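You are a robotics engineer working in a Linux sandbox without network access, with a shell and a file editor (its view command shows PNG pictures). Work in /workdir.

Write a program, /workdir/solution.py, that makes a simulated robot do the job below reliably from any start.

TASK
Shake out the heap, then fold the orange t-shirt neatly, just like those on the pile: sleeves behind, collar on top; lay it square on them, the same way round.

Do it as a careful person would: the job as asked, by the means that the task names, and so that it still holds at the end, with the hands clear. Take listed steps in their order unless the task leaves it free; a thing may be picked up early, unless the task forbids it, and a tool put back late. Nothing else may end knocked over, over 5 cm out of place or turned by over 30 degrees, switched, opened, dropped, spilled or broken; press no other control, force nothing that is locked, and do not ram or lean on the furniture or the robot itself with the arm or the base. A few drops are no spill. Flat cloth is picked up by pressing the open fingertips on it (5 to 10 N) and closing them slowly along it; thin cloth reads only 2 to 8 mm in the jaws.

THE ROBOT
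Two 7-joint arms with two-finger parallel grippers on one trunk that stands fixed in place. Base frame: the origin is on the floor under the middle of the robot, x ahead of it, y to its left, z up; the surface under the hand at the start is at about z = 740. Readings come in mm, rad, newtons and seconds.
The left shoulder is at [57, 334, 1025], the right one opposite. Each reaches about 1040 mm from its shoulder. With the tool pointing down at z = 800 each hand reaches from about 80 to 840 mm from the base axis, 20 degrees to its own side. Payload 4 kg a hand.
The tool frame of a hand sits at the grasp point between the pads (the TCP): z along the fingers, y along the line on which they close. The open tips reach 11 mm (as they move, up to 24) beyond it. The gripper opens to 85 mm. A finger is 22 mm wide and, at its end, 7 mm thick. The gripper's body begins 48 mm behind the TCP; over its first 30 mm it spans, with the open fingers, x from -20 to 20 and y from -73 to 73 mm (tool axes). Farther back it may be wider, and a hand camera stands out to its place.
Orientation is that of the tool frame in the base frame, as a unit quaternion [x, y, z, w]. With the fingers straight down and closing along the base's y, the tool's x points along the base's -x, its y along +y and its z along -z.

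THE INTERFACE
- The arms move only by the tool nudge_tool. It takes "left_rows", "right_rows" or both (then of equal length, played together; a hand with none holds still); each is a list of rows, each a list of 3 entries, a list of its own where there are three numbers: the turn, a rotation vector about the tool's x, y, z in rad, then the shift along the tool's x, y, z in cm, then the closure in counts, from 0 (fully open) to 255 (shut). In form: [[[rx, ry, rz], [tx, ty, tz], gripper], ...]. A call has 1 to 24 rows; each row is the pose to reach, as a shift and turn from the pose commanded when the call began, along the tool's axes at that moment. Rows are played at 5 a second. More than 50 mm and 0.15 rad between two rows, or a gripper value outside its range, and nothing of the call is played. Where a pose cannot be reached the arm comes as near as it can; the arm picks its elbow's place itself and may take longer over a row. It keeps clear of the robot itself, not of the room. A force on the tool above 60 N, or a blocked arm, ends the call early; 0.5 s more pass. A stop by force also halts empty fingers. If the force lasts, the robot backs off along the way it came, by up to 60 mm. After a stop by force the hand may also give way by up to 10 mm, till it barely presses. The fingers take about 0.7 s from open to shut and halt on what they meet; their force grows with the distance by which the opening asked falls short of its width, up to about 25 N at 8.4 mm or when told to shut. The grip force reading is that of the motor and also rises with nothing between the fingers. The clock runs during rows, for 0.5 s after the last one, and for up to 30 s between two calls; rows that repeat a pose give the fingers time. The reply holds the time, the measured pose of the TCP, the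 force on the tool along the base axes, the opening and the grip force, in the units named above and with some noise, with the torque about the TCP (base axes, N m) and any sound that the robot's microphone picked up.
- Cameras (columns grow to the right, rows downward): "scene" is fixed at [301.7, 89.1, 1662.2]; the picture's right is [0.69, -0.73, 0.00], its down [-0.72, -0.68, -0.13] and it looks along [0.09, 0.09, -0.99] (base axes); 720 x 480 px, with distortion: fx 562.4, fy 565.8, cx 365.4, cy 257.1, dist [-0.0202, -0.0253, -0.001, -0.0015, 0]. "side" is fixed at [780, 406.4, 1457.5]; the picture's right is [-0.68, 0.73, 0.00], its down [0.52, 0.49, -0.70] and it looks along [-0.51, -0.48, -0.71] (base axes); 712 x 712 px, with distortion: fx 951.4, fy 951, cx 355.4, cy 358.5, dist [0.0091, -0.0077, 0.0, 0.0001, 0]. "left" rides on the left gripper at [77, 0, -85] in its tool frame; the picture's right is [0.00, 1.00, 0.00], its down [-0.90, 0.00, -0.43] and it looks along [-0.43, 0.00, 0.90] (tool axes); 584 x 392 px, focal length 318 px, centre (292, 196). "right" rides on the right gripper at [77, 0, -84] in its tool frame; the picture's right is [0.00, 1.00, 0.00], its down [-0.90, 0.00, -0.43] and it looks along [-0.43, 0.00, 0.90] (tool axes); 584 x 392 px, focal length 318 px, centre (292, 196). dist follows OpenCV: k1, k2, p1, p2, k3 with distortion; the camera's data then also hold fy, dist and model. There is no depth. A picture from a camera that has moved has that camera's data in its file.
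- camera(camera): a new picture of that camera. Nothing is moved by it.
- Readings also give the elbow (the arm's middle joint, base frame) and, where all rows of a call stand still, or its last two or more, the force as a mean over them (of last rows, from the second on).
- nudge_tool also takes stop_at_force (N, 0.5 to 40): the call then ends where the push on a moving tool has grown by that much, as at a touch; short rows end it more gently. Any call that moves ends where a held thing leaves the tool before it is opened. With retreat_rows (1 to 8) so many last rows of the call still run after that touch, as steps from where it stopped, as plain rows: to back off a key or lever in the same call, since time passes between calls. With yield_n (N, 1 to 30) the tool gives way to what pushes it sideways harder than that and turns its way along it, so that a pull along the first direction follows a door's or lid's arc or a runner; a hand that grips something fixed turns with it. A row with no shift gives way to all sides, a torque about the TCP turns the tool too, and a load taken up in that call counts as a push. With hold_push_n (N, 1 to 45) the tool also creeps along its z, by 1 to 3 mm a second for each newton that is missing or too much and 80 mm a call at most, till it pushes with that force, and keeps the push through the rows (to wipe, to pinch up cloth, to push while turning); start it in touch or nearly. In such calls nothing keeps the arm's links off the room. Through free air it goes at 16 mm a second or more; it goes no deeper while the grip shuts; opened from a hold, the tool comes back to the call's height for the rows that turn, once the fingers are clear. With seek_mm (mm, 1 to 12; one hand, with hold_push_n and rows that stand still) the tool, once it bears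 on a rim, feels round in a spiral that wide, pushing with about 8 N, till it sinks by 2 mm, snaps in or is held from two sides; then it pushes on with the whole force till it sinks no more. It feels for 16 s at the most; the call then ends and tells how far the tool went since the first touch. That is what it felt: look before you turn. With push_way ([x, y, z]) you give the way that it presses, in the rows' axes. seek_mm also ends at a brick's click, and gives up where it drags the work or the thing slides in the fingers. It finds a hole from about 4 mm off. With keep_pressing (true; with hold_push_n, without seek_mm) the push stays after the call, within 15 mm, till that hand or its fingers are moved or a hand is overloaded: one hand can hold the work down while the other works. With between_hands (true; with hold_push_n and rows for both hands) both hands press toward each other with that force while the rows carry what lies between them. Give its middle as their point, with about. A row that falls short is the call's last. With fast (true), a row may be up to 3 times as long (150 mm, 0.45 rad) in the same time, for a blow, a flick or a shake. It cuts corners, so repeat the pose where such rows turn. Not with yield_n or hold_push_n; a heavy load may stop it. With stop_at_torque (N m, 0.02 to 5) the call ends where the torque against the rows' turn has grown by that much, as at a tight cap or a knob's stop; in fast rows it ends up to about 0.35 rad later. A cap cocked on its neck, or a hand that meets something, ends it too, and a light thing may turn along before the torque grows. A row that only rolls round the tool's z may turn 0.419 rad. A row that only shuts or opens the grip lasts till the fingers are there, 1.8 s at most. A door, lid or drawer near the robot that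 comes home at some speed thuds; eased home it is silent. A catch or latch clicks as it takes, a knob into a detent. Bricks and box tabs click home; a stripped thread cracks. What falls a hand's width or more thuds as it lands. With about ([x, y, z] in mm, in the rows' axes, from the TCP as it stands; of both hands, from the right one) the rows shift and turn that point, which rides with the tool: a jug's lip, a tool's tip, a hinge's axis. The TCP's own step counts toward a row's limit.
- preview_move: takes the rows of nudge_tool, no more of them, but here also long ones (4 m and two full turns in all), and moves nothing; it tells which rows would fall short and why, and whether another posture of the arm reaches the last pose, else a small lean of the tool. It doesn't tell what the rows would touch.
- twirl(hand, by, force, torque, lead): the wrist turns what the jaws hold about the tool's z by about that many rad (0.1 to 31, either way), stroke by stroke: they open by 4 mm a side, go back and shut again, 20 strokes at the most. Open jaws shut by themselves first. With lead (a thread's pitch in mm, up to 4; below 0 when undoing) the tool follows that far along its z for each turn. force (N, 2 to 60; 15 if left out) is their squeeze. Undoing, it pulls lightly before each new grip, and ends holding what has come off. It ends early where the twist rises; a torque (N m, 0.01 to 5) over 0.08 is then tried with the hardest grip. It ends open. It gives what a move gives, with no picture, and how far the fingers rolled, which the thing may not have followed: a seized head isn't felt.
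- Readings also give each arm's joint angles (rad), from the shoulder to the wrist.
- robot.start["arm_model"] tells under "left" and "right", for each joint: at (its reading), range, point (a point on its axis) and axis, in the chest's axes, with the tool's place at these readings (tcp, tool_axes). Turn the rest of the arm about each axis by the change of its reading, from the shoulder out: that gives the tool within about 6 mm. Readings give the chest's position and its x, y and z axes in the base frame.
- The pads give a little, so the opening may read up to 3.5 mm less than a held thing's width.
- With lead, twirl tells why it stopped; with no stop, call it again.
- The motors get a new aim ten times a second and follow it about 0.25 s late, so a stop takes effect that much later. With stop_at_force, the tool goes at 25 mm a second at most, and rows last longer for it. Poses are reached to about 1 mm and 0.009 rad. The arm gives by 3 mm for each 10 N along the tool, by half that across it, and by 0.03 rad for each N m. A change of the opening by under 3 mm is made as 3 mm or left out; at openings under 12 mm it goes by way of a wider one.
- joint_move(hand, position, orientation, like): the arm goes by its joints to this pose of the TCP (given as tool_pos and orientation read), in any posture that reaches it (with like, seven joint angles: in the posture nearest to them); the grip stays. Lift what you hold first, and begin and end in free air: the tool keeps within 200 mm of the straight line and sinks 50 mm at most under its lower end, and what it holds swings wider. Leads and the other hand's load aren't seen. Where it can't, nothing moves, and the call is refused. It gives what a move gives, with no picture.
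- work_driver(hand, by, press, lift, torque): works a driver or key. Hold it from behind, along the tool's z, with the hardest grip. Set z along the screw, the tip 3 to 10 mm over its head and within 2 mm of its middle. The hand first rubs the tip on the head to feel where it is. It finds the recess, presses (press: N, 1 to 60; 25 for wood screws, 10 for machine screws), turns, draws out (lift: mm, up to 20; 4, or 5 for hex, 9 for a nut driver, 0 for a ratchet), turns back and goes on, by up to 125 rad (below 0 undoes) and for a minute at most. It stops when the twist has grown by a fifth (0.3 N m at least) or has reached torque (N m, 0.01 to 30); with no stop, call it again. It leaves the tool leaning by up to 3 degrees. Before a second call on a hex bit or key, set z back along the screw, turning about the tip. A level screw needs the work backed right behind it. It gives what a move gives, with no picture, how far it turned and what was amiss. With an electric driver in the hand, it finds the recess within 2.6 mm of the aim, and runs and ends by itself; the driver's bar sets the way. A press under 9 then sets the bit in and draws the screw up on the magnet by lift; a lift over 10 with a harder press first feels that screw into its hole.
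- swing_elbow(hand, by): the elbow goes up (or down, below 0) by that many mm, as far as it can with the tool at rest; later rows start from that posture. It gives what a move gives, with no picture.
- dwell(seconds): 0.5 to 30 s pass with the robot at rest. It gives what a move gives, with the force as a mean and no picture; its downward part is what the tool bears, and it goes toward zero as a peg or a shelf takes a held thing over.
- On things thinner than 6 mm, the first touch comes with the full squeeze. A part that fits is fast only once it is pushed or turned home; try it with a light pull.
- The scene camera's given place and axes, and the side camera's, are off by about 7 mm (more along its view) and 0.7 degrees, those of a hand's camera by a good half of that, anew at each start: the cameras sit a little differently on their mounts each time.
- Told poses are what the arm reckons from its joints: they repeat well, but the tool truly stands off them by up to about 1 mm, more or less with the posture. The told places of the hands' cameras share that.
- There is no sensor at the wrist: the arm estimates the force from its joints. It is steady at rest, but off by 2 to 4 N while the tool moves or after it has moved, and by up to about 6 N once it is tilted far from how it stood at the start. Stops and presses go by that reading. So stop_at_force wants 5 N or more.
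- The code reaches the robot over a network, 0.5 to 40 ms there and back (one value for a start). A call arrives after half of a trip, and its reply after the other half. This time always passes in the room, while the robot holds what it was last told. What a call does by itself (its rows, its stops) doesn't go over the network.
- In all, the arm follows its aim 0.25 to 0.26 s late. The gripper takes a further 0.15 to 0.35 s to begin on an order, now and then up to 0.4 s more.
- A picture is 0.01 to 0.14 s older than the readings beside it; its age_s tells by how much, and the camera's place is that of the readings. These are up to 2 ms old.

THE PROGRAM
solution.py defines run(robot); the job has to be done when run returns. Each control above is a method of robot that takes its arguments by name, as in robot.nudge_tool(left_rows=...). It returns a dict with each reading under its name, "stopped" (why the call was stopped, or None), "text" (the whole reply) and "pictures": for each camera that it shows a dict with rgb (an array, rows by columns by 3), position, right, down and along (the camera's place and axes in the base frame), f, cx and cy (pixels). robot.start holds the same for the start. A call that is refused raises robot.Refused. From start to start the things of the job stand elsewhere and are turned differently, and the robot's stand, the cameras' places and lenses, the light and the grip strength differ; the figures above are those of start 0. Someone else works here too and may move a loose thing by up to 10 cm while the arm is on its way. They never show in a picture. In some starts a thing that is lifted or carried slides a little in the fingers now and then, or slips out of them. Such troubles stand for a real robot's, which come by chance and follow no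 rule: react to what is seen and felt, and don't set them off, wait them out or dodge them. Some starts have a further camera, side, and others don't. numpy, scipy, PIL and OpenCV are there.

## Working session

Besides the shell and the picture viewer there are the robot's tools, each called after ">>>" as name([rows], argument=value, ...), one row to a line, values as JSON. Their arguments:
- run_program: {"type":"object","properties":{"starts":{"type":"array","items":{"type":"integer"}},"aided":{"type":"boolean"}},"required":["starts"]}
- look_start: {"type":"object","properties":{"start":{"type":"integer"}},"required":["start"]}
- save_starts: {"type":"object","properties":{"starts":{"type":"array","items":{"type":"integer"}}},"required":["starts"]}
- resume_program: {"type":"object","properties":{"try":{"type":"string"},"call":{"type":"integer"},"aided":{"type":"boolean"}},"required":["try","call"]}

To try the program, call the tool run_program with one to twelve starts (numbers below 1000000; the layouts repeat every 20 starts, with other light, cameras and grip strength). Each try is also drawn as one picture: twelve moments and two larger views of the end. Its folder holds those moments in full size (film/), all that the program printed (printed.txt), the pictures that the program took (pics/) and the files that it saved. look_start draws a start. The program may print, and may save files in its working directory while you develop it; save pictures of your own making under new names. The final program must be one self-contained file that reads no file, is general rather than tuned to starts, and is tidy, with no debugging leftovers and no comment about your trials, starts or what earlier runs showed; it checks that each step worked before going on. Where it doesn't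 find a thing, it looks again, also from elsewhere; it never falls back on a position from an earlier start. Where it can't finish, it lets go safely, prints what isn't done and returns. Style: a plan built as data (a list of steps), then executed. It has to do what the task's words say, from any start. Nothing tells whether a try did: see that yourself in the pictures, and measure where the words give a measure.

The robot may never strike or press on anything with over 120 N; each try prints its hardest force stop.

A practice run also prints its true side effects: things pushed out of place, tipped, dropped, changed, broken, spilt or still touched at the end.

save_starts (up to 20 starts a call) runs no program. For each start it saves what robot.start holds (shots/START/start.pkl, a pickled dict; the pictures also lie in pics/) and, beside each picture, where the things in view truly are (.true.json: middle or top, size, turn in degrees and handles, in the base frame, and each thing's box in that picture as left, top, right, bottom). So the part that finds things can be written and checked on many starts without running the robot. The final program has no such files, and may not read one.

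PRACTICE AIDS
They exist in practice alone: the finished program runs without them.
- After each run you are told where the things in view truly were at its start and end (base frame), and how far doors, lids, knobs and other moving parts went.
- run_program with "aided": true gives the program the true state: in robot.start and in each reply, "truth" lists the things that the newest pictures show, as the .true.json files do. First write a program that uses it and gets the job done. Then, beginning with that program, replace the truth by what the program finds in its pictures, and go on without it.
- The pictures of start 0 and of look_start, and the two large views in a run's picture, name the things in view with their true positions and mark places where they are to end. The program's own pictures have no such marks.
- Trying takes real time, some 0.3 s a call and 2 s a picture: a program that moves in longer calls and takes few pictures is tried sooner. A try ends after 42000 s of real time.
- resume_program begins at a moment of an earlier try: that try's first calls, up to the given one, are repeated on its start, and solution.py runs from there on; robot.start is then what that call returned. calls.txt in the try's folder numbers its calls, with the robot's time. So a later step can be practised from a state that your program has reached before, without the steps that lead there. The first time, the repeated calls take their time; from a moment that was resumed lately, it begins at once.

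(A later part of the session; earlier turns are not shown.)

```bash
cd /workdir; cat src/a_geo.py src/b_arms.py src/c_see.py
```

```text
import bisect
from collections import namedtuple

import cv2
import numpy as np
from scipy import ndimage
from scipy.optimize import least_squares
from scipy.spatial.transform import Rotation

# ---------------------------------------------------------------- geometry
# A hand's pose is [x, y, z, yaw, lean_x, lean_y, opening]: the place of the
# fingertips, the bearing of the camera's side and the lean of the fingers away
# from straight down. The jaws close across the yaw.

TABLE = 740.0
HANDS = ("left", "right")
SIDE = {"left": 1, "right": -1}
OTHER = {"left": "right", "right": "left"}
SHOULDER = {hand: np.array([60.0, 330.0 * SIDE[hand], 1025.0]) for hand in HANDS}
UPPER_ARM, FOREARM, WRIST = 420.8, 314.3, 309.4
JOINT_LIMITS = np.array([3.05, 2.2, 3.05, 2.53, 3.05, 2.04, 3.05])
OPEN = 85.0
ACROSS = np.pi / 2
UP = np.array([0.0, 0.0, 1.0])


def norm(v):
    return np.linalg.norm(v, axis=-1)


def unit(v):
    return v / np.maximum(norm(v), 1e-9)[..., None]


def heading(angle):
    return np.stack([np.cos(angle), np.sin(angle)], -1)


def bearing(v):
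    return np.arctan2(v[..., 1], v[..., 0])


def wrap(angle):
    return (angle + np.pi) % (2 * np.pi) - np.pi


def place(frame, points):
    """Points given as (along, to the left of) a frame [x, y, angle], in base coordinates."""
    frame, points = np.asarray(frame, float), np.asarray(points, float)
    return (frame[..., :2] + points[..., :1] * heading(frame[..., 2])
            + points[..., 1:2] * heading(frame[..., 2] + np.pi / 2))


def local(frame, points):
    """The inverse of place."""
    return place([0, 0, -frame[2]], np.asarray(points, float)[..., :2] - frame[:2])


def turn(axis, angle):
    """Rotation matrices about the y (1) or z (2) axis."""
    i, j = (axis + 1) % 3, (axis + 2) % 3
    matrix = np.zeros(np.shape(angle) + (3, 3))
    matrix[..., axis, axis] = 1
    matrix[..., i, i] = matrix[..., j, j] = np.cos(angle)
    matrix[..., j, i] = np.sin(angle)
    matrix[..., i, j] = -matrix[..., j, i]
    return matrix


def tool_axes(pose):
    way = bearing(pose[..., 4:6])
    return (turn(2, way) @ turn(1, -norm(pose[..., 4:6])) @ turn(2, pose[..., 3] - way)) * [1, -1, -1]


def tip_length(opening):
    """How far the fingertips reach beyond the TCP."""
    return 24.3 - 57.15 * (1 - np.sqrt(1 - ((opening / 2 - 5) / 57.15) ** 2))


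def tcp_of(pose):
    return pose[..., :3] - tool_axes(pose)[..., 2] * tip_length(pose[..., 6:7])


def posture(hand, pose, swivel):
    """Joint angles, elbow and spare reach at these poses, the elbow swung out by swivel."""
    axes, shoulder, side = tool_axes(pose), SHOULDER[hand], SIDE[hand]
    wrist = tcp_of(pose) - WRIST * axes[..., 2]
    span, line = norm(wrist - shoulder), unit(wrist - shoulder)
    above = unit(UP - line * line[..., 2:])
    swivel = np.asarray(swivel, float)[..., None]
    bend = above * np.cos(swivel) + side * np.cross(above, line) * np.sin(swivel)
    cosine = np.clip((UPPER_ARM**2 + span**2 - FOREARM**2) / (2 * UPPER_ARM * span), -1, 1)[..., None]
    upper = line * cosine + bend * np.sqrt(1 - cosine**2)
    elbow = shoulder + UPPER_ARM * upper
    angles, link = [], np.eye(3)
    for way in (upper, unit(wrist - elbow), axes[..., 2]):
        way = np.einsum("...ji,...j->...i", link, way)
        angles += [bearing(way), np.arccos(np.clip(way[..., 2], -1, 1))]
        link = link @ turn(2, angles[-2]) @ turn(1, angles[-1])
    angles.append(bearing(np.einsum("...ji,...j->...i", link, -axes[..., 0])))
    joints = np.stack(angles, -1) * [-side, 1, side, 1, side, 1, side]
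    backward = np.abs(joints[..., :1]) + np.abs(joints[..., 2:3]) > np.pi
    joints[..., :3] = np.where(backward, wrap(joints[..., :3] * [1, -1, 1] + [np.pi, 0, np.pi]), joints[..., :3])
    return joints, elbow, UPPER_ARM + FOREARM - span


def strain(joints, spare):
    """0 for an easy posture, 1 or more for one that is too near a limit."""
    room = (JOINT_LIMITS - np.abs(joints)).min(-1)
    return np.maximum(np.maximum((0.5 - room) / 0.35, (60 - spare) / 45), 0)


TOOL_BALLS = np.array([[0, 0, 5, 20], [0, 0, -30, 32], [0, 30, -65, 36], [0, -30, -65, 36],
                       [70, 0, -100, 36], [0, 0, -120, 48], [0, 0, -180, 50], [0, 0, -245, 50]], float)
BALL_RADII = np.r_[TOOL_BALLS[:, 3], np.full(9, 55.0), np.full(3, 62.0)]


def arm_balls(hand, tcp, axes, elbow):
    """The middles of the balls that enclose an arm, from the fingers to the foot."""
    shoulder, wrist = SHOULDER[hand], tcp - WRIST * axes[..., 2]
    balls = [tcp + axes @ ball[:3] for ball in TOOL_BALLS]
    balls += [wrist + (elbow - wrist) * part for part in (0, 0.25, 0.5, 0.75)]
    balls += [elbow + (shoulder - elbow) * part for part in (0, 0.2, 0.4, 0.6, 0.8)]
    balls += [shoulder - UP * drop for drop in (0, 70, 140)]
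    return np.stack(np.broadcast_arrays(*balls), -2)


def arm_gap(left, right):
    """The free distance between two arms' balls."""
    squares = (left**2).sum(-1)[..., None] + (right**2).sum(-1)[..., None, :] - 2 * left @ np.swapaxes(right, -1, -2)
    return (np.sqrt(np.maximum(squares, 0)) - BALL_RADII[:, None] - BALL_RADII).min((-1, -2))


# ------------------------------------------------------------------ motion

class Setback(Exception):
    """A step did not go as it should."""


def parked(hand):
    return np.array([380, 430 * SIDE[hand], 1080, 0, 0.3, 0, OPEN])


class Arms:
    """Moves the two hands and keeps their last readings."""

    def __init__(self, robot):
        self.robot, self.reading = robot, robot.start
        self.opening = dict.fromkeys(HANDS, OPEN)

    def read(self, hand, name):
        return np.array(self.reading[f"{hand}_{name}"], float)

    def axes(self, hand):
        return Rotation.from_quat(self.read(hand, "orientation")).as_matrix()

    def holds(self, hand):
        return self.opening[hand] == 0 and self.read(hand, "width") > 0.8

    def balls(self, hand):
        return arm_balls(hand, self.read(hand, "tool_pos"), self.axes(hand), self.read(hand, "elbow"))

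    def pose(self, hand, near_yaw=0.0):
        axes, opening = self.axes(hand), self.opening[hand]
        lean = unit(axes[:2, 2]) * np.arccos(np.clip(-axes[2, 2], -1, 1))
        upright = Rotation.from_rotvec([-lean[1], lean[0], 0]).apply(axes[:, 0])
        tip = self.read(hand, "tool_pos") + axes[:, 2] * tip_length(opening)
        return np.r_[tip, near_yaw + wrap(bearing(upright) - near_yaw), lean, opening]

    def rows(self, hand, poses):
        tcp, axes = self.read(hand, "tool_pos"), self.axes(hand)
        turns = Rotation.from_matrix(axes.T @ tool_axes(poses)).as_rotvec()
        shifts = (tcp_of(poses) - tcp) @ axes / 10
        closures = np.round(255 * (1 - poses[:, 6] / OPEN))
        return [[a.tolist(), b.tolist(), int(c)] for a, b, c in zip(turns, shifts, closures)]

    def move(self, paths, fast=False):
        """Takes each hand through its poses, the hands in step. Tells why it stopped, if it did."""
        paths = {hand: np.atleast_2d(path) for hand, path in paths.items()}
        paths = {hand: np.vstack([self.pose(hand, path[0, 3]), path]) for hand, path in paths.items()}
        counts = 1
        for path in paths.values():
            steps = np.diff(path, axis=0)
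            turning = np.hypot(np.abs(steps[:, 3]) + 0.3 * norm(steps[:, 4:6]), norm(steps[:, 4:6]))
            needed = np.maximum(norm(np.diff(tcp_of(path), axis=0)) / 44, turning / 0.13) / (3 if fast else 1)
            counts = np.maximum(counts, np.ceil(needed).astype(int))
        marks = np.concatenate([leg + np.arange(1, n + 1) / n for leg, n in enumerate(counts)])
        for first in range(0, len(marks), 24):
            poses = {hand: np.stack([np.interp(marks[first:first + 24], np.arange(len(path)), column)
                                     for column in path.T], -1) for hand, path in paths.items()}
            try:
                self.reading = self.robot.nudge_tool(
                    fast=fast, **{f"{hand}_rows": self.rows(hand, part) for hand, part in poses.items()})
            except self.robot.Refused as refusal:
                return f"refused: {refusal}"
            self.opening.update({hand: part[-1, 6] for hand, part in poses.items()})
            if self.reading["stopped"]:
                return self.reading["stopped"]
            if any(self.miss(hand, part[-1]) > 90 for hand, part in poses.items()):
                return "a hand fell short"
        return None

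    def miss(self, hand, pose):
        """How far a hand is from a pose, a turn of 0.01 rad counting as 1 mm."""
        off = Rotation.from_matrix(self.axes(hand).T @ tool_axes(pose)).magnitude()
        return norm(self.read(hand, "tool_pos") - tcp_of(pose)) + 100 * off

    def travel(self, hand, pose, swivel=0.4, slack=60):
        """Takes an empty hand through free air to a pose, with its elbow within slack of its place."""
        joints, elbow, _ = posture(hand, pose, swivel)

        def there():
            return (self.miss(hand, pose) < 8 and norm(self.read(hand, "elbow") - elbow) < slack
                    and np.abs(self.read(hand, "joint angles") - joints).max() < slack / 40)

        if not there() and abs(joints[6] - self.read(hand, "joint angles")[6]) < 2.0:
            self.move({hand: [pose, pose]}, fast=True)
        if not there():
            try:
                self.reading = self.robot.joint_move(
                    hand=hand, position=tcp_of(pose).tolist(), like=joints.tolist(),
                    orientation=Rotation.from_matrix(tool_axes(pose)).as_quat().tolist())
            except self.robot.Refused as refusal:
                if self.miss(hand, pose) > 25:
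                    raise Setback(f"the {hand} arm found no way: {refusal}")
        if self.opening[hand] != pose[6]:
            self.move({hand: pose})

    def park(self, hand):
        self.travel(hand, parked(hand), slack=400)


# ------------------------------------------------------------------ seeing
# Pictures are redrawn from above on one grid that covers the robot's reach.

CELL = 2.0
GRID = np.stack(np.meshgrid(np.arange(-400, 1300, CELL), np.arange(-1400, 1400, CELL), indexing="ij"), -1)
CAMERA_ON_TOOL = np.array([77.0, 0.0, -85.0])
CAMERA_TILT = 0.445


def finger_boxes(opening):
    """The corners of boxes around the pads and knuckles, in tool axes."""
    half, tip = opening / 2, tip_length(opening)
    return [np.array([[x, side * y, z] for x in xs for y in ys for z in zs])
            for side in (-1, 1)
            for xs, ys, zs in (((-13, 13), (half - 2, half + 12), (tip - 41, tip + 2)),
                               ((-20, 20), (half - 4, 76), (-60, tip - 39)))]


def project(picture, points):
    """The pixels at which a picture shows these points; far outside it for those it cannot show."""
    offset = points - picture["position"]
    depth = np.maximum(offset @ picture["along"], 1.0)
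    x, y = offset @ picture["right"] / depth, offset @ picture["down"] / depth
    if "dist" in picture:
        k1, k2, p1, p2, k3 = picture["dist"]
        r2 = np.minimum(x * x + y * y, 1.2)
        gain = 1 + r2 * (k1 + r2 * (k2 + r2 * k3))
        x, y = (x * gain + 2 * p1 * x * y + p2 * (r2 + 2 * x * x),
                y * gain + 2 * p2 * x * y + p1 * (r2 + 2 * y * y))
    pixels = np.stack([picture["f"] * x + picture["cx"], picture.get("fy", picture["f"]) * y + picture["cy"]], -1)
    return np.clip(pixels, -9999, 9999)


class View:
    """A picture, with the parts that the robot itself hides marked."""

    def __init__(self, picture, arms, camera):
        self.picture = {key: np.asarray(value) for key, value in picture.items()}
        self.clear = np.ones(self.picture["rgb"].shape[:2], np.uint8)
        for hand in HANDS:
            balls = list(zip(arms.balls(hand), BALL_RADII))
            if hand == camera:
                balls = balls[len(TOOL_BALLS) + 1:]
                for box in finger_boxes(arms.opening[hand]):
                    self.hide(arms.read(hand, "tool_pos") + box @ arms.axes(hand).T)
            else:
                balls.append((arms.read(hand, "tool_pos") - 15 * arms.axes(hand)[:, 2], 62))
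            ring = heading(np.arange(12) * np.pi / 6) @ np.array([self.picture["right"], self.picture["down"]])
            for middle, radius in balls:
                if (middle - self.picture["position"]) @ self.picture["along"] > radius:
                    self.hide(middle + ring * radius * 1.3)

    def slips(self):
        """How what it shows on the table shifts as the camera shifts to its right and down."""
        axes, along = np.array([self.picture["right"], self.picture["down"]]), self.picture["along"]
        return (axes - axes[:, 2:] * along / along[2])[:, :2].T

    def correct(self, shift):
        self.picture["position"] = self.picture["position"] + shift @ np.array([self.picture["right"], self.picture["down"]])

    def hide(self, points):
        cv2.fillConvexPoly(self.clear, cv2.convexHull(project(self.picture, points).astype(np.int32)), 0)

    def overhead(self, height=3.0, points=GRID):
        """The colours of these points at a height over the table, and which of them are in view."""
        points = np.concatenate([points, np.full(points.shape[:-1] + (1,), TABLE + height)], -1)
        pixels = project(self.picture, points).astype(np.float32)
        colours = cv2.remap(self.picture["rgb"], pixels, None, cv2.INTER_LINEAR, borderMode=cv2.BORDER_REPLICATE)
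        seen = cv2.remap(self.clear, pixels, None, cv2.INTER_NEAREST) > 0
        return colours.astype(np.float32) + 2, seen


def is_orange(colours):
    red, green, blue = np.moveaxis(colours, -1, 0)
    return (blue < 0.5 * red) & (green < 0.86 * red) & (green > 0.45 * red) & (green > 1.2 * blue) & (red > 30)


def is_teal(colours):
    red, green, blue = np.moveaxis(colours, -1, 0)
    return (red < 0.78 * green) & (blue < 1.15 * green) & (blue > 0.75 * green) & (green > 30)


def disc(radius):
    size = 2 * int(round(radius / CELL)) + 1
    return cv2.getStructuringElement(cv2.MORPH_ELLIPSE, (size, size))


def morph(mask, kind, radius):
    return cv2.morphologyEx(mask.astype(np.uint8), kind, disc(radius)) > 0


def largest(mask, least=0.0):
    """The largest connected part of a mask, its holes filled; None if it is under least mm²."""
    labels, count = ndimage.label(mask)
    sizes = np.bincount(labels.ravel(), minlength=2)[1:] * CELL**2
    return ndimage.binary_fill_holes(labels == 1 + sizes.argmax()) if count and sizes.max() >= least else None


def eye_pose(hand, target, height, roll=0.0):
    """A pose from which the hand's camera looks down on a place, its own fingers out of the way."""
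    offset = target - SHOULDER[hand][:2]
    way, out = bearing(offset), np.clip(norm(offset) - 0.15 * height, 400, 520 if roll else 620)
    lean = (CAMERA_TILT - 0.15) * heading(way + roll) + np.arctan2(norm(offset) - out, height) * heading(way)
    pose = np.r_[SHOULDER[hand][:2] + out * heading(way), TABLE + height, way + roll, lean, OPEN]
    pose[:3] += tool_axes(pose) @ (UP * tip_length(OPEN) - CAMERA_ON_TOOL)
    return pose


def sort_surfaces(colours, seen, known):
    """The bare table in a view (even, grey and joined to what is known of it), and how coloured and light all is."""
    shade = cv2.GaussianBlur(np.log(colours + 10), (0, 0), 1.0)
    even = seen & (np.hypot(*np.gradient(shade, CELL, axis=(0, 1))).max(-1) < 0.014)
    tint = shade - shade.mean(-1, keepdims=True)
    sample = tint[even & known & (colours.max(-1) < 250)]
    colouring = np.minimum(norm(tint), norm(tint - (np.median(sample, axis=0) if len(sample) else 0)))
    labels, count = ndimage.label(morph(even & (colouring < 0.08), cv2.MORPH_OPEN, 10))
    shares = np.bincount(labels[known], minlength=count + 1)
    shares[0] = 0
    belongs = (shares >= max(shares.max(), 1)) | (shares > 0.6 * np.bincount(labels.ravel()))
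    table = morph(morph(belongs[labels], cv2.MORPH_CLOSE, 10), cv2.MORPH_DILATE, 4)
    lightness = shade.mean(-1)
    return table, colouring, lightness - (np.median(lightness[table]) if table.any() else 0)


def clearance(mask):
    """For each cell, how far it lies inside the mask; below 0 outside it."""
    inside, outside = (cv2.distanceTransform(m.astype(np.uint8), cv2.DIST_L2, 5) for m in (mask, ~mask))
    return np.clip((inside - outside) * CELL, -500, 500)


def sample(field, points):
    index = np.round((points[..., :2] - GRID[0, 0]) / CELL).astype(int)
    return field[np.clip(index[..., 0], 0, field.shape[0] - 1), np.clip(index[..., 1], 0, field.shape[1] - 1)]


class Chart:
    """Where the table is free and where other things stand; the newest view of a thing counts."""

    def __init__(self):
        self.votes = np.zeros(GRID.shape[:2], int)
        self.coloured = np.zeros(GRID.shape[:2], bool)
        self.dark = np.zeros(GRID.shape[:2], bool)
        self.to_things = self.room = None

    def update(self, view, shirt):
        colours, seen = view.overhead(0.0)
        around = morph(shirt, cv2.MORPH_DILATE, 80)
        cloth = ndimage.binary_fill_holes(morph(is_orange(colours), cv2.MORPH_OPEN, 6))
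        seen &= ~(morph(cloth | shirt, cv2.MORPH_DILATE, 16) & around)
        known = self.votes > 0 if self.votes.any() else around
        table, colouring, lightness = sort_surfaces(colours, seen, known)
        judged = morph(seen, cv2.MORPH_ERODE, 10)
        self.votes += judged * np.where(table, 1, -1)
        self.coloured = np.where(judged, ~table & (colouring > 0.16), self.coloured)
        self.dark = np.where(judged, ~table & (lightness < -0.55), self.dark)
        top = np.zeros(GRID.shape[:2], np.uint8)
        bare = largest(morph(self.votes > 0, cv2.MORPH_OPEN, 16))
        if bare is not None:
            cv2.fillConvexPoly(top, cv2.convexHull(cv2.findNonZero(bare.astype(np.uint8))), 1)
        things = morph(self.coloured | (self.dark & (top > 0)), cv2.MORPH_OPEN, 8)
        self.to_things = clearance(~ndimage.binary_fill_holes(morph(things, cv2.MORPH_CLOSE, 40)))
        self.room = np.minimum(clearance(top > 0), self.to_things)
```

```bash
cd /workdir; cat src/d_plan.py src/e_do.py src/f_shape.py src/g_eyes.py
```

```text
# ---------------------------------------------------------------- planning
# A track is what one hand's fingertips have to do: rows of
# [x, y, height over the table, bearing of the pinched ridge, opening, grounded, tilt].
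# The tilt leans the fingers across the ridge, toward its left. Where a row is grounded,
# any further lean has to leave both fingertips on the table. A track that pinches
# begins with two rows: the open fingers set down, and the same fingers shut.
# The last row of a track is where the fingers go once they have let go.

WRIST_TO_TIP = WRIST + 24
EASY_SPAN = 680.0
THING_HEIGHT = 85.0
NO_WAY = 100.0


def lean_needed(hand, track, way):
    """The least lean toward a bearing that brings the wrist within easy reach."""
    offset, rise = track[..., :2] - SHOULDER[hand][:2], TABLE + track[..., 2] - SHOULDER[hand][2]
    ahead = np.maximum((offset * heading(way)).sum(-1), 1.0)
    excess = (norm(offset)**2 + rise**2 + WRIST_TO_TIP**2 - EASY_SPAN**2) / (2 * WRIST_TO_TIP)
    lean = np.arcsin(np.clip(excess / np.hypot(ahead, rise), -1, 1)) + np.arctan2(rise, ahead)
    return np.clip(np.maximum(lean, (track[..., 2] - 220) / 450), -1, np.where(track[..., 2] < 120, 1.05, 1.5))


def follow(hand, track, twist, slant, upright):
    """The poses for a track: the hand twisted off the ridge, slanted toward its camera, perhaps not tilted in the air."""
    yaw = track[..., 3] + twist
    way = np.where(track[..., 5] > 0, yaw, bearing(track[..., :2] - SHOULDER[hand][:2]))
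    tilt = (track[..., 6] * np.maximum(1 - upright, track[..., 5]))[..., None] * heading(track[..., 3] + ACROSS)
    more = np.maximum(lean_needed(hand, track, way) - (tilt * heading(way)).sum(-1), 0)
    lean = tilt + more[..., None] * heading(way) + np.asarray(slant)[..., None] * heading(yaw)
    height = TABLE + track[..., 2] + 10 * np.sin(norm(lean)) + track[..., 4] / 2 * np.abs(track[..., 6] * np.cos(twist))
    return np.stack(np.broadcast_arrays(track[..., 0], track[..., 1], height, yaw,
                                        lean[..., 0], lean[..., 1], track[..., 4]), -1)


STYLES = np.array([(twist, slant, upright, swivel) for twist in np.arange(-12, 12) * np.pi / 12
                   for slant in (0, -0.3, 0.3) for upright in (0, 1) for swivel in (0.45, 0.0, 0.9)])


def styles_for(hand, track, fussiness, chart):
    """The ways for one hand to follow a track, the best first: their costs, styles and arm balls."""
    styles = STYLES if track[-2, 6] else STYLES[STYLES[:, 2] == 0]
    twist, slant, upright, swivel = styles.T[..., None]
    poses = follow(hand, track, twist, slant, upright)
    joints, elbows, spare = posture(hand, poses, swivel)
    balls = arm_balls(hand, tcp_of(poses), tool_axes(poses), elbows)
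    worst = strain(joints, spare).max(-1)
    swing = np.abs(np.diff(joints[..., 4:], axis=1)).max((1, 2))
    low = balls[..., 2] - BALL_RADII - TABLE
    crowding = np.minimum(BALL_RADII - sample(chart.to_things, balls), THING_HEIGHT - low).max((1, 2))
    cost = (fussiness * np.sin(twist[:, 0])**2 + 0.3 * np.abs(slant[:, 0]) + 0.2 * np.abs(swivel[:, 0] - 0.45)
            + 0.8 * upright[:, 0]
            + (norm(poses[..., 4:6]) * track[:, 5]).max(-1)**4 + 2 * worst**2 + 0.1 * np.abs(joints[..., 6]).max(-1)
            + (np.maximum(crowding, 0) / 25)**2 + NO_WAY * ((worst > 1) | (swing > 2) | (low[..., 2:].min((1, 2)) < 0)))
    best = np.argsort(cost)[:(cost < NO_WAY).sum()]
    return cost[best], styles[best], balls[best]


def share_out(tracks, fussiness, chart, orders=(HANDS, HANDS[::-1])):
    """Gives two tracks to the hands. Returns the cost and, by hand, its track and style."""
    best = NO_WAY, None
    for order in orders:
        given = dict(zip(order, tracks))
        if any((norm(track[:, :2] - SHOULDER[hand][:2]) > 1060).any() for hand, track in given.items()):
            continue
        (left_costs, left_styles, left_balls), (right_costs, right_styles, right_balls) = (
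            styles_for(hand, given[hand], fussiness, chart) for hand in HANDS)
        sums = left_costs[:, None] + right_costs
        ranking = np.argsort(sums, axis=None)[:2400]
        for first in range(0, len(ranking), 60):
            i, j = np.unravel_index(ranking[first:first + 60], sums.shape)
            if sums[i[0], j[0]] > best[0] - 0.1:
                break
            gaps = arm_gap(left_balls[i], right_balls[j]).min(-1)
            costs = sums[i, j] + (np.maximum(50 - gaps, 0) / 30)**2 + NO_WAY * (gaps < 10)
            k = costs.argmin()
            if costs[k] < best[0]:
                best = costs[k], {"left": (given["left"], left_styles[i[k]]),
                                  "right": (given["right"], right_styles[j[k]])}
    return best


def give_to_one(track, fussiness, chart):
    """Gives a track to the hand that follows it best. Returns the cost and the job."""
    best = NO_WAY, None
    for hand in HANDS:
        costs, styles, _ = styles_for(hand, track, fussiness, chart)
        if len(costs) and costs[0] < best[0]:
            best = costs[0], {hand: (track, styles[0])}
    return best


def cheapest(options, purpose):
    """The option of least cost; each begins with its cost and its job."""
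    options = [option for option in options if option[1]]
    if not options:
        raise Setback(f"the arms have no way to {purpose}")
    return min(options, key=lambda option: option[0])


# ---------------------------------------------------------------- handling
# A job gives each working hand its track and the style in which it follows it.

HOVER = 110.0


def poses_of(job, rows=slice(None)):
    return {hand: follow(hand, track[rows], *style[:3]) for hand, (track, style) in job.items()}


def raised(pose, rise, opening=None):
    return np.r_[pose[:2], pose[2] + rise, pose[3:6], pose[6] if opening is None else opening]


def approach(arms, job):
    """Brings the hands over the starts of their tracks; two hands come in together from their own sides."""
    def stage(order, apart):
        for hand in order:
            if hand in job:
                track, (*style, swivel) = job[hand]
                row = track[0] + np.r_[0, apart * SIDE[hand] * (len(job) - 1), np.zeros(5)]
                arms.travel(hand, raised(follow(hand, row, *style), HOVER + 70), swivel)
            else:
                arms.park(hand)

    order = sorted(HANDS, key=lambda hand: (hand in job, -arms.miss(hand, parked(hand))))
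    try:
        stage(order, 90)
    except Setback:
        for hand in order[::-1]:
            arms.park(hand)
        stage(order[::-1], 170)
    arms.move({hand: raised(pose, HOVER) for hand, pose in poses_of(job, 0).items()})


def press(arms, job):
    """Sets the open fingertips down on the cloth."""
    starts = poses_of(job, 0)
    trouble = arms.move({hand: [raised(pose, rise) for rise in (30, 14, 3, 0)] for hand, pose in starts.items()})
    if trouble or any(arms.miss(hand, pose) > 30 for hand, pose in starts.items()):
        raise Setback(f"the fingers did not get down on the cloth: {trouble or 'a hand fell short'}")


def pinch(arms, job, least=0.8):
    """Closes the pressed fingertips slowly along the cloth and makes sure that they hold enough of it."""
    paths = {}
    for hand, (opened, shut) in poses_of(job, slice(2)).items():
        parts = np.r_[np.linspace(0, 1 - 13 / opened[6], 4)[1:], 1].repeat(3)
        paths[hand] = opened + parts[:, None] * (shut - opened)
    if arms.move(paths) or any(arms.read(hand, "width") > 13 for hand in job):
        arms.move({hand: [raised(path[-1], 3)] * 3 for hand, path in paths.items()})
    if any(arms.read(hand, "width") < least for hand in job):
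        raise Setback("a pinch did not take enough of the cloth")


def carry(arms, job, rows=slice(2, -1)):
    trouble = arms.move(poses_of(job, rows))
    if trouble:
        raise Setback(f"the cloth did not come along: {trouble}")


def shake(arms, job, row, way):
    """Flaps what the hands hold to and fro along a bearing."""
    swing, dip = np.r_[45 * heading(way), np.zeros(5)], np.r_[0, 0, 25, np.zeros(4)]
    trouble = arms.move({hand: [pose + swing, pose + swing, pose - swing - dip, pose - swing - dip] * 2 + [pose] * 2
                         for hand, pose in poses_of(job, row).items()}, fast=True)
    if trouble:
        raise Setback(f"the shaking went wrong: {trouble}")


def let_go(arms, job):
    """Opens the fingers where they are, and draws them off to the ends of their tracks and up."""
    paths = {}
    for hand, end in poses_of(job, -1).items():
        pose = arms.pose(hand, end[3])
        sinking = end[6] / 2 * abs(arms.axes(hand)[2, 1])
        paths[hand] = [raised(pose, sinking + rise, end[6]) for rise in (1, 2, 3, 3)] + [end, raised(end, HOVER)]
    if arms.move(paths):
        arms.move({hand: path[-1] for hand, path in paths.items()})


# ------------------------------------------------------------------ shapes
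# The shirt's frame stands on the middle of its hem and points to its collar.
# A folded shirt's frame stands on its middle and points to its collar too.

BODY_HALF, ARMPIT, SHIRT_LENGTH = 159.0, 255.0, 432.0
FOLDED_HALF, FOLDED_LENGTH, PILE_HEIGHT = 94.0, 226.0, 54.0


def stroke(*corners):
    """Points every few mm along a line through these corners."""
    corners = np.array(corners, float)
    return np.vstack([np.linspace(a, b, int(norm(b - a) / 8) + 2)[:-1] for a, b in zip(corners, corners[1:])])


def both_sides(points):
    return np.vstack([points, points * [1, -1]])


HEM = both_sides(stroke((0, 0), (3, 130)))
FLANK = stroke((25, BODY_HALF), (ARMPIT - 25, BODY_HALF))
NECKLINE = both_sides(stroke((419, 0), (421, 25), (SHIRT_LENGTH, 50), (420, 60), (410, 85)))
SHOULDER_LINE = stroke((410, 85), (390, 135))
FOLDED = both_sides(stroke((-110, 0), (-108, 70), (-98, 85), (0, 90), (88, 91), (98, 64), (110, 52), (101, 25), (100, 0)))
COLLAR_ARC = both_sides(stroke((42, 0), (47, 22), (62, 40), (80, 50)))


def fit_outline(mask, outline, guesses):
    """The frame that lays an outline best along a mask's edge, and how far off it lies on average."""
    field = clearance(mask)

    def offsets(frame):
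        index = (place(frame[..., None, :], outline) - GRID[0, 0]) / CELL
        return ndimage.map_coordinates(field, np.moveaxis(index, -1, 0), order=1, mode="nearest")

    def misfit(frame):
        return np.minimum(np.abs(offsets(frame)), 30).mean(-1)

    guesses = np.atleast_2d(guesses)
    fits = np.array([least_squares(offsets, guess, x_scale=[1, 1, 0.005], loss="cauchy", f_scale=5).x
                     for guess in guesses[np.argsort(misfit(guesses))[:6]]])
    return fits[misfit(fits).argmin()], misfit(fits).min()


def guesses_around(mask, middle):
    """Frames at all angles that put a given point of theirs on the middle of a mask."""
    frames = np.c_[np.tile(GRID[mask].mean(0), (72, 1)), np.arange(72) * np.pi / 36]
    return np.c_[place(frames, -np.array(middle, float)), frames[:, 2]]


def extent(mask, frame, starts, way):
    """How far a mask reaches from each of these places of a frame, in a direction of that frame."""
    lengths = np.arange(-120, 320.0)
    points = np.array(starts, float)[..., None, :] + lengths[:, None] * way
    return np.where(sample(mask, place(frame, points)), lengths, lengths[0]).max(-1)


def edge(mask, frame, along, side):
    """How far out to a side a mask's edge lies, at these places along a frame."""
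    return extent(mask, frame, np.c_[along, np.zeros(len(along))], (0, side))


def midline(mask, frame, along):
    return (edge(mask, frame, along, 1) - edge(mask, frame, along, -1)) / 2


def tip_of(mask, point, depth):
    """The middle of what a mask has within some depth of a point on its edge."""
    cells = GRID[mask]
    return cells[norm(cells - point) < depth].mean(0)


def farthest_tips(mask):
    hull = GRID[tuple(cv2.convexHull(cv2.findNonZero(mask.astype(np.uint8)))[:, 0, ::-1].T)]
    spans = norm(hull[:, None] - hull)
    return [tip_of(mask, hull[i], 31) for i in np.unravel_index(spans.argmax(), spans.shape)]


def find_hem(mask, expected=None):
    """The frame in which a mask ends like the lower part of a shirt, and its misfit."""
    field = ndimage.gaussian_filter(clearance(mask), 8)
    inward = bearing(np.stack(np.gradient(field), -1))
    rim = mask & ~morph(mask, cv2.MORPH_ERODE, 2)
    guesses = np.c_[GRID[rim], inward[rim]][::3]
    if expected is not None and (ahead := np.cos(guesses[:, 2] - expected[2]) > 0.7).any():
        guesses = guesses[ahead]
    return fit_outline(mask, np.vstack([HEM, both_sides(FLANK[FLANK[:, 0] < 170])]), guesses)


def hem_corner(mask, frame, side):
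    cells = local(frame, GRID[mask]) * [1, side]
    cells = cells[(cells[:, 0] < 120) & (cells[:, 1] > 0)]
    return place(frame, cells[(cells[:, 1] - cells[:, 0]).argmax()] * [1, side])


def print_of(colours, mask):
    """Where the blue print on the shirt's front shows."""
    red, _, blue = np.moveaxis(colours, -1, 0)
    return morph(morph(mask, cv2.MORPH_ERODE, 4) & (blue > 1.1 * red), cv2.MORPH_OPEN, 4)


def collar_contrast(colours, mask, frame):
    """How much darker than its surroundings the arc is where a folded shirt's collar should be."""
    shade = np.log(colours.mean(-1) + 1)
    dip = cv2.GaussianBlur(shade, (0, 0), 4.0) - cv2.GaussianBlur(shade, (0, 0), 1.0)
    shifts = np.array([(along, left) for along in range(-20, 21, 2) for left in range(-14, 15, 2)], float)
    return sample(dip * mask, place(frame, COLLAR_ARC + shifts[:, None])).mean(-1).max()


def find_pile(colours, mask):
    """The frame of the pile's top shirt, turned toward the end that shows the collar, and its misfit."""
    fit = fit_outline(mask, FOLDED, guesses_around(mask, (0, 0)))
    fits = fit, fit_outline(mask, FOLDED, fit[0] + [0, 0, np.pi])
    return min(fits, key=lambda fit: fit[1] - 100 * collar_contrast(colours, mask, fit[0]))


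def find_packet(colours, mask):
    """The frame of the folded shirt, turned away from the end with the print, and its misfit."""
    guesses, printed = guesses_around(mask, (0, 0)), print_of(colours, mask)
    if printed.sum() * CELL**2 < 300:
        raise Setback("the front of the folded shirt does not show")
    away = bearing(GRID[mask].mean(0) - GRID[printed].mean(0))
    frame, misfit = fit_outline(mask, FOLDED, guesses[np.cos(guesses[:, 2] - away) > 0.7])
    along = np.arange(-70, 71, 10.0)
    slope, offset = np.polyfit(along, midline(mask, frame, along), 1)
    frame = np.r_[place(frame, (0, offset)), frame[2] + slope]
    across = np.c_[np.zeros(13), np.arange(-60, 61, 10)]
    ahead, behind = extent(mask, frame, across, (1, 0)).max(), np.median(extent(mask, frame, across, (-1, 0)))
    return np.r_[place(frame, ((ahead - behind) / 2, 0)), frame[2]], misfit


def find_shirt(mask, guess, open_sides):
    """The frame of the shirt lying flat with these sides not yet folded in, and its misfit."""
    outline = [HEM[np.abs(HEM[:, 1]) < 70], NECKLINE[np.abs(NECKLINE[:, 1]) < 65]]
    for side in open_sides:
        outline += [part * [1, side] for part in (HEM[HEM[:, 1] > 70], FLANK, SHOULDER_LINE)]
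    guesses = guess + np.array([(x, y, turn) for x in (-30, 0, 30) for y in (-30, 0, 30) for turn in (-0.15, 0, 0.15)])
    return fit_outline(mask, np.vstack(outline), guesses)


# ----------------------------------------------------------------- looking

Sight = namedtuple("Sight", "colours mask")
COLOUR_OF = {"shirt": is_orange, "pile": is_teal}
SEARCH_PLACES = [np.array(spot, float) for spot in ((550, -200), (550, 200), (450, -700), (450, 700))]


def nearest_hand(target):
    return min(HANDS, key=lambda hand: norm(target - SHOULDER[hand][:2]))


def patch_of(thing, colours, seen, least=8000):
    return largest(morph(COLOUR_OF[thing](colours) & seen, cv2.MORPH_OPEN, 4), least)


class Eyes:
    """Finds the shirt and the pile with the cameras, and charts the table on the way."""

    def __init__(self, arms):
        self.arms, self.chart = arms, Chart()
        self.places, self.mounts = {}, {}
        self.shirt = np.zeros(GRID.shape[:2], bool)
        self.notice([View(picture, arms, camera) for camera, picture in arms.robot.start["pictures"].items()])

    def notice(self, views):
        """Keeps the places of things that show in these views and have no place yet."""
        for thing in COLOUR_OF.keys() - self.places.keys():
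            masks = [mask for view in views if (mask := patch_of(thing, *view.overhead(30))) is not None]
            if masks:
                self.places[thing] = GRID[max(masks, key=np.sum)].mean(0)

    def picture(self, camera):
        view = View(self.arms.robot.camera(camera=camera)["pictures"][camera], self.arms, camera)
        view.correct(self.mounts.get(camera, np.zeros(2)))
        return view

    def look_at(self, target, distance=620, roll=0.0):
        hand = nearest_hand(target)
        self.arms.park(OTHER[hand])
        self.arms.travel(hand, eye_pose(hand, target, distance, roll), slack=400)
        return self.picture(hand)

    def calibrate(self, thing, height):
        """Finds how the nearest camera is off on its mount: rolled both ways it must show a thing in one place."""
        target, middles, slips = self.places[thing], [], []
        for roll in (-1.1, 1.1):
            view = self.look_at(target, 560, roll)
            colours, seen = view.overhead(height)
            mask = patch_of(thing, colours, seen)
            if mask is None or (morph(mask, cv2.MORPH_DILATE, 2) & ~seen).any():
                return
            middles.append(GRID[mask].mean(0))
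            slips.append(view.slips())
        shift = np.linalg.solve(slips[0] - slips[1], middles[1] - middles[0])
        print("mount", nearest_hand(target), shift)
        if norm(shift) < 22:
            self.mounts[nearest_hand(target)] = shift

    def search(self, thing):
        self.places.pop(thing, None)
        for spot in SEARCH_PLACES:
            self.notice([self.look_at(spot), self.picture("scene")])
            if thing in self.places:
                return
        raise Setback(f"the {thing} is nowhere to be seen")

    def find(self, thing, height=3.0, distance=620):
        """A whole view of a thing from above, pieced together from several looks if need be."""
        colours, seen, aside = np.zeros(GRID.shape[:2] + (3,), np.float32), np.zeros(GRID.shape[:2], bool), 0
        for _ in range(5):
            if thing not in self.places:
                self.search(thing)
            if nearest_hand(self.places[thing]) not in self.mounts and not seen.any():
                self.calibrate(thing, height)
            target = self.places.pop(thing)
            view = self.look_at(target + aside, distance)
            new_colours, new_seen = view.overhead(height)
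            colours, seen = np.where(new_seen[..., None], new_colours, colours), seen | new_seen
            mask = patch_of(thing, colours, seen)
            if mask is None:
                continue
            self.places[thing] = GRID[mask].mean(0)
            if thing == "shirt":
                self.shirt = mask
            self.chart.update(view, self.shirt)
            hidden = morph(mask, cv2.MORPH_DILATE, 4) & ~seen
            if hidden.any():
                aside = 0.5 * (GRID[hidden].mean(0) - self.places[thing])
            elif norm(self.places[thing] - target) < 90:
                return Sight(colours, mask)
        raise Setback(f"no look showed the whole {thing}")

    def change_near(self, hand, thing, sight, height, radius):
        """The area near a hand in which a thing's edge is no longer where an earlier sight had it."""
        colours, seen = self.picture(hand).overhead(height)
        now, depth = COLOUR_OF[thing](colours), clearance(sight.mask)
        changed = np.where(now, depth < -12, (depth > 12) & COLOUR_OF[thing](sight.colours))
        near = seen & (norm(GRID - self.arms.pose(hand)[:2]) < radius)
        return morph(near & changed, cv2.MORPH_OPEN, 4).sum() * CELL**2
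```

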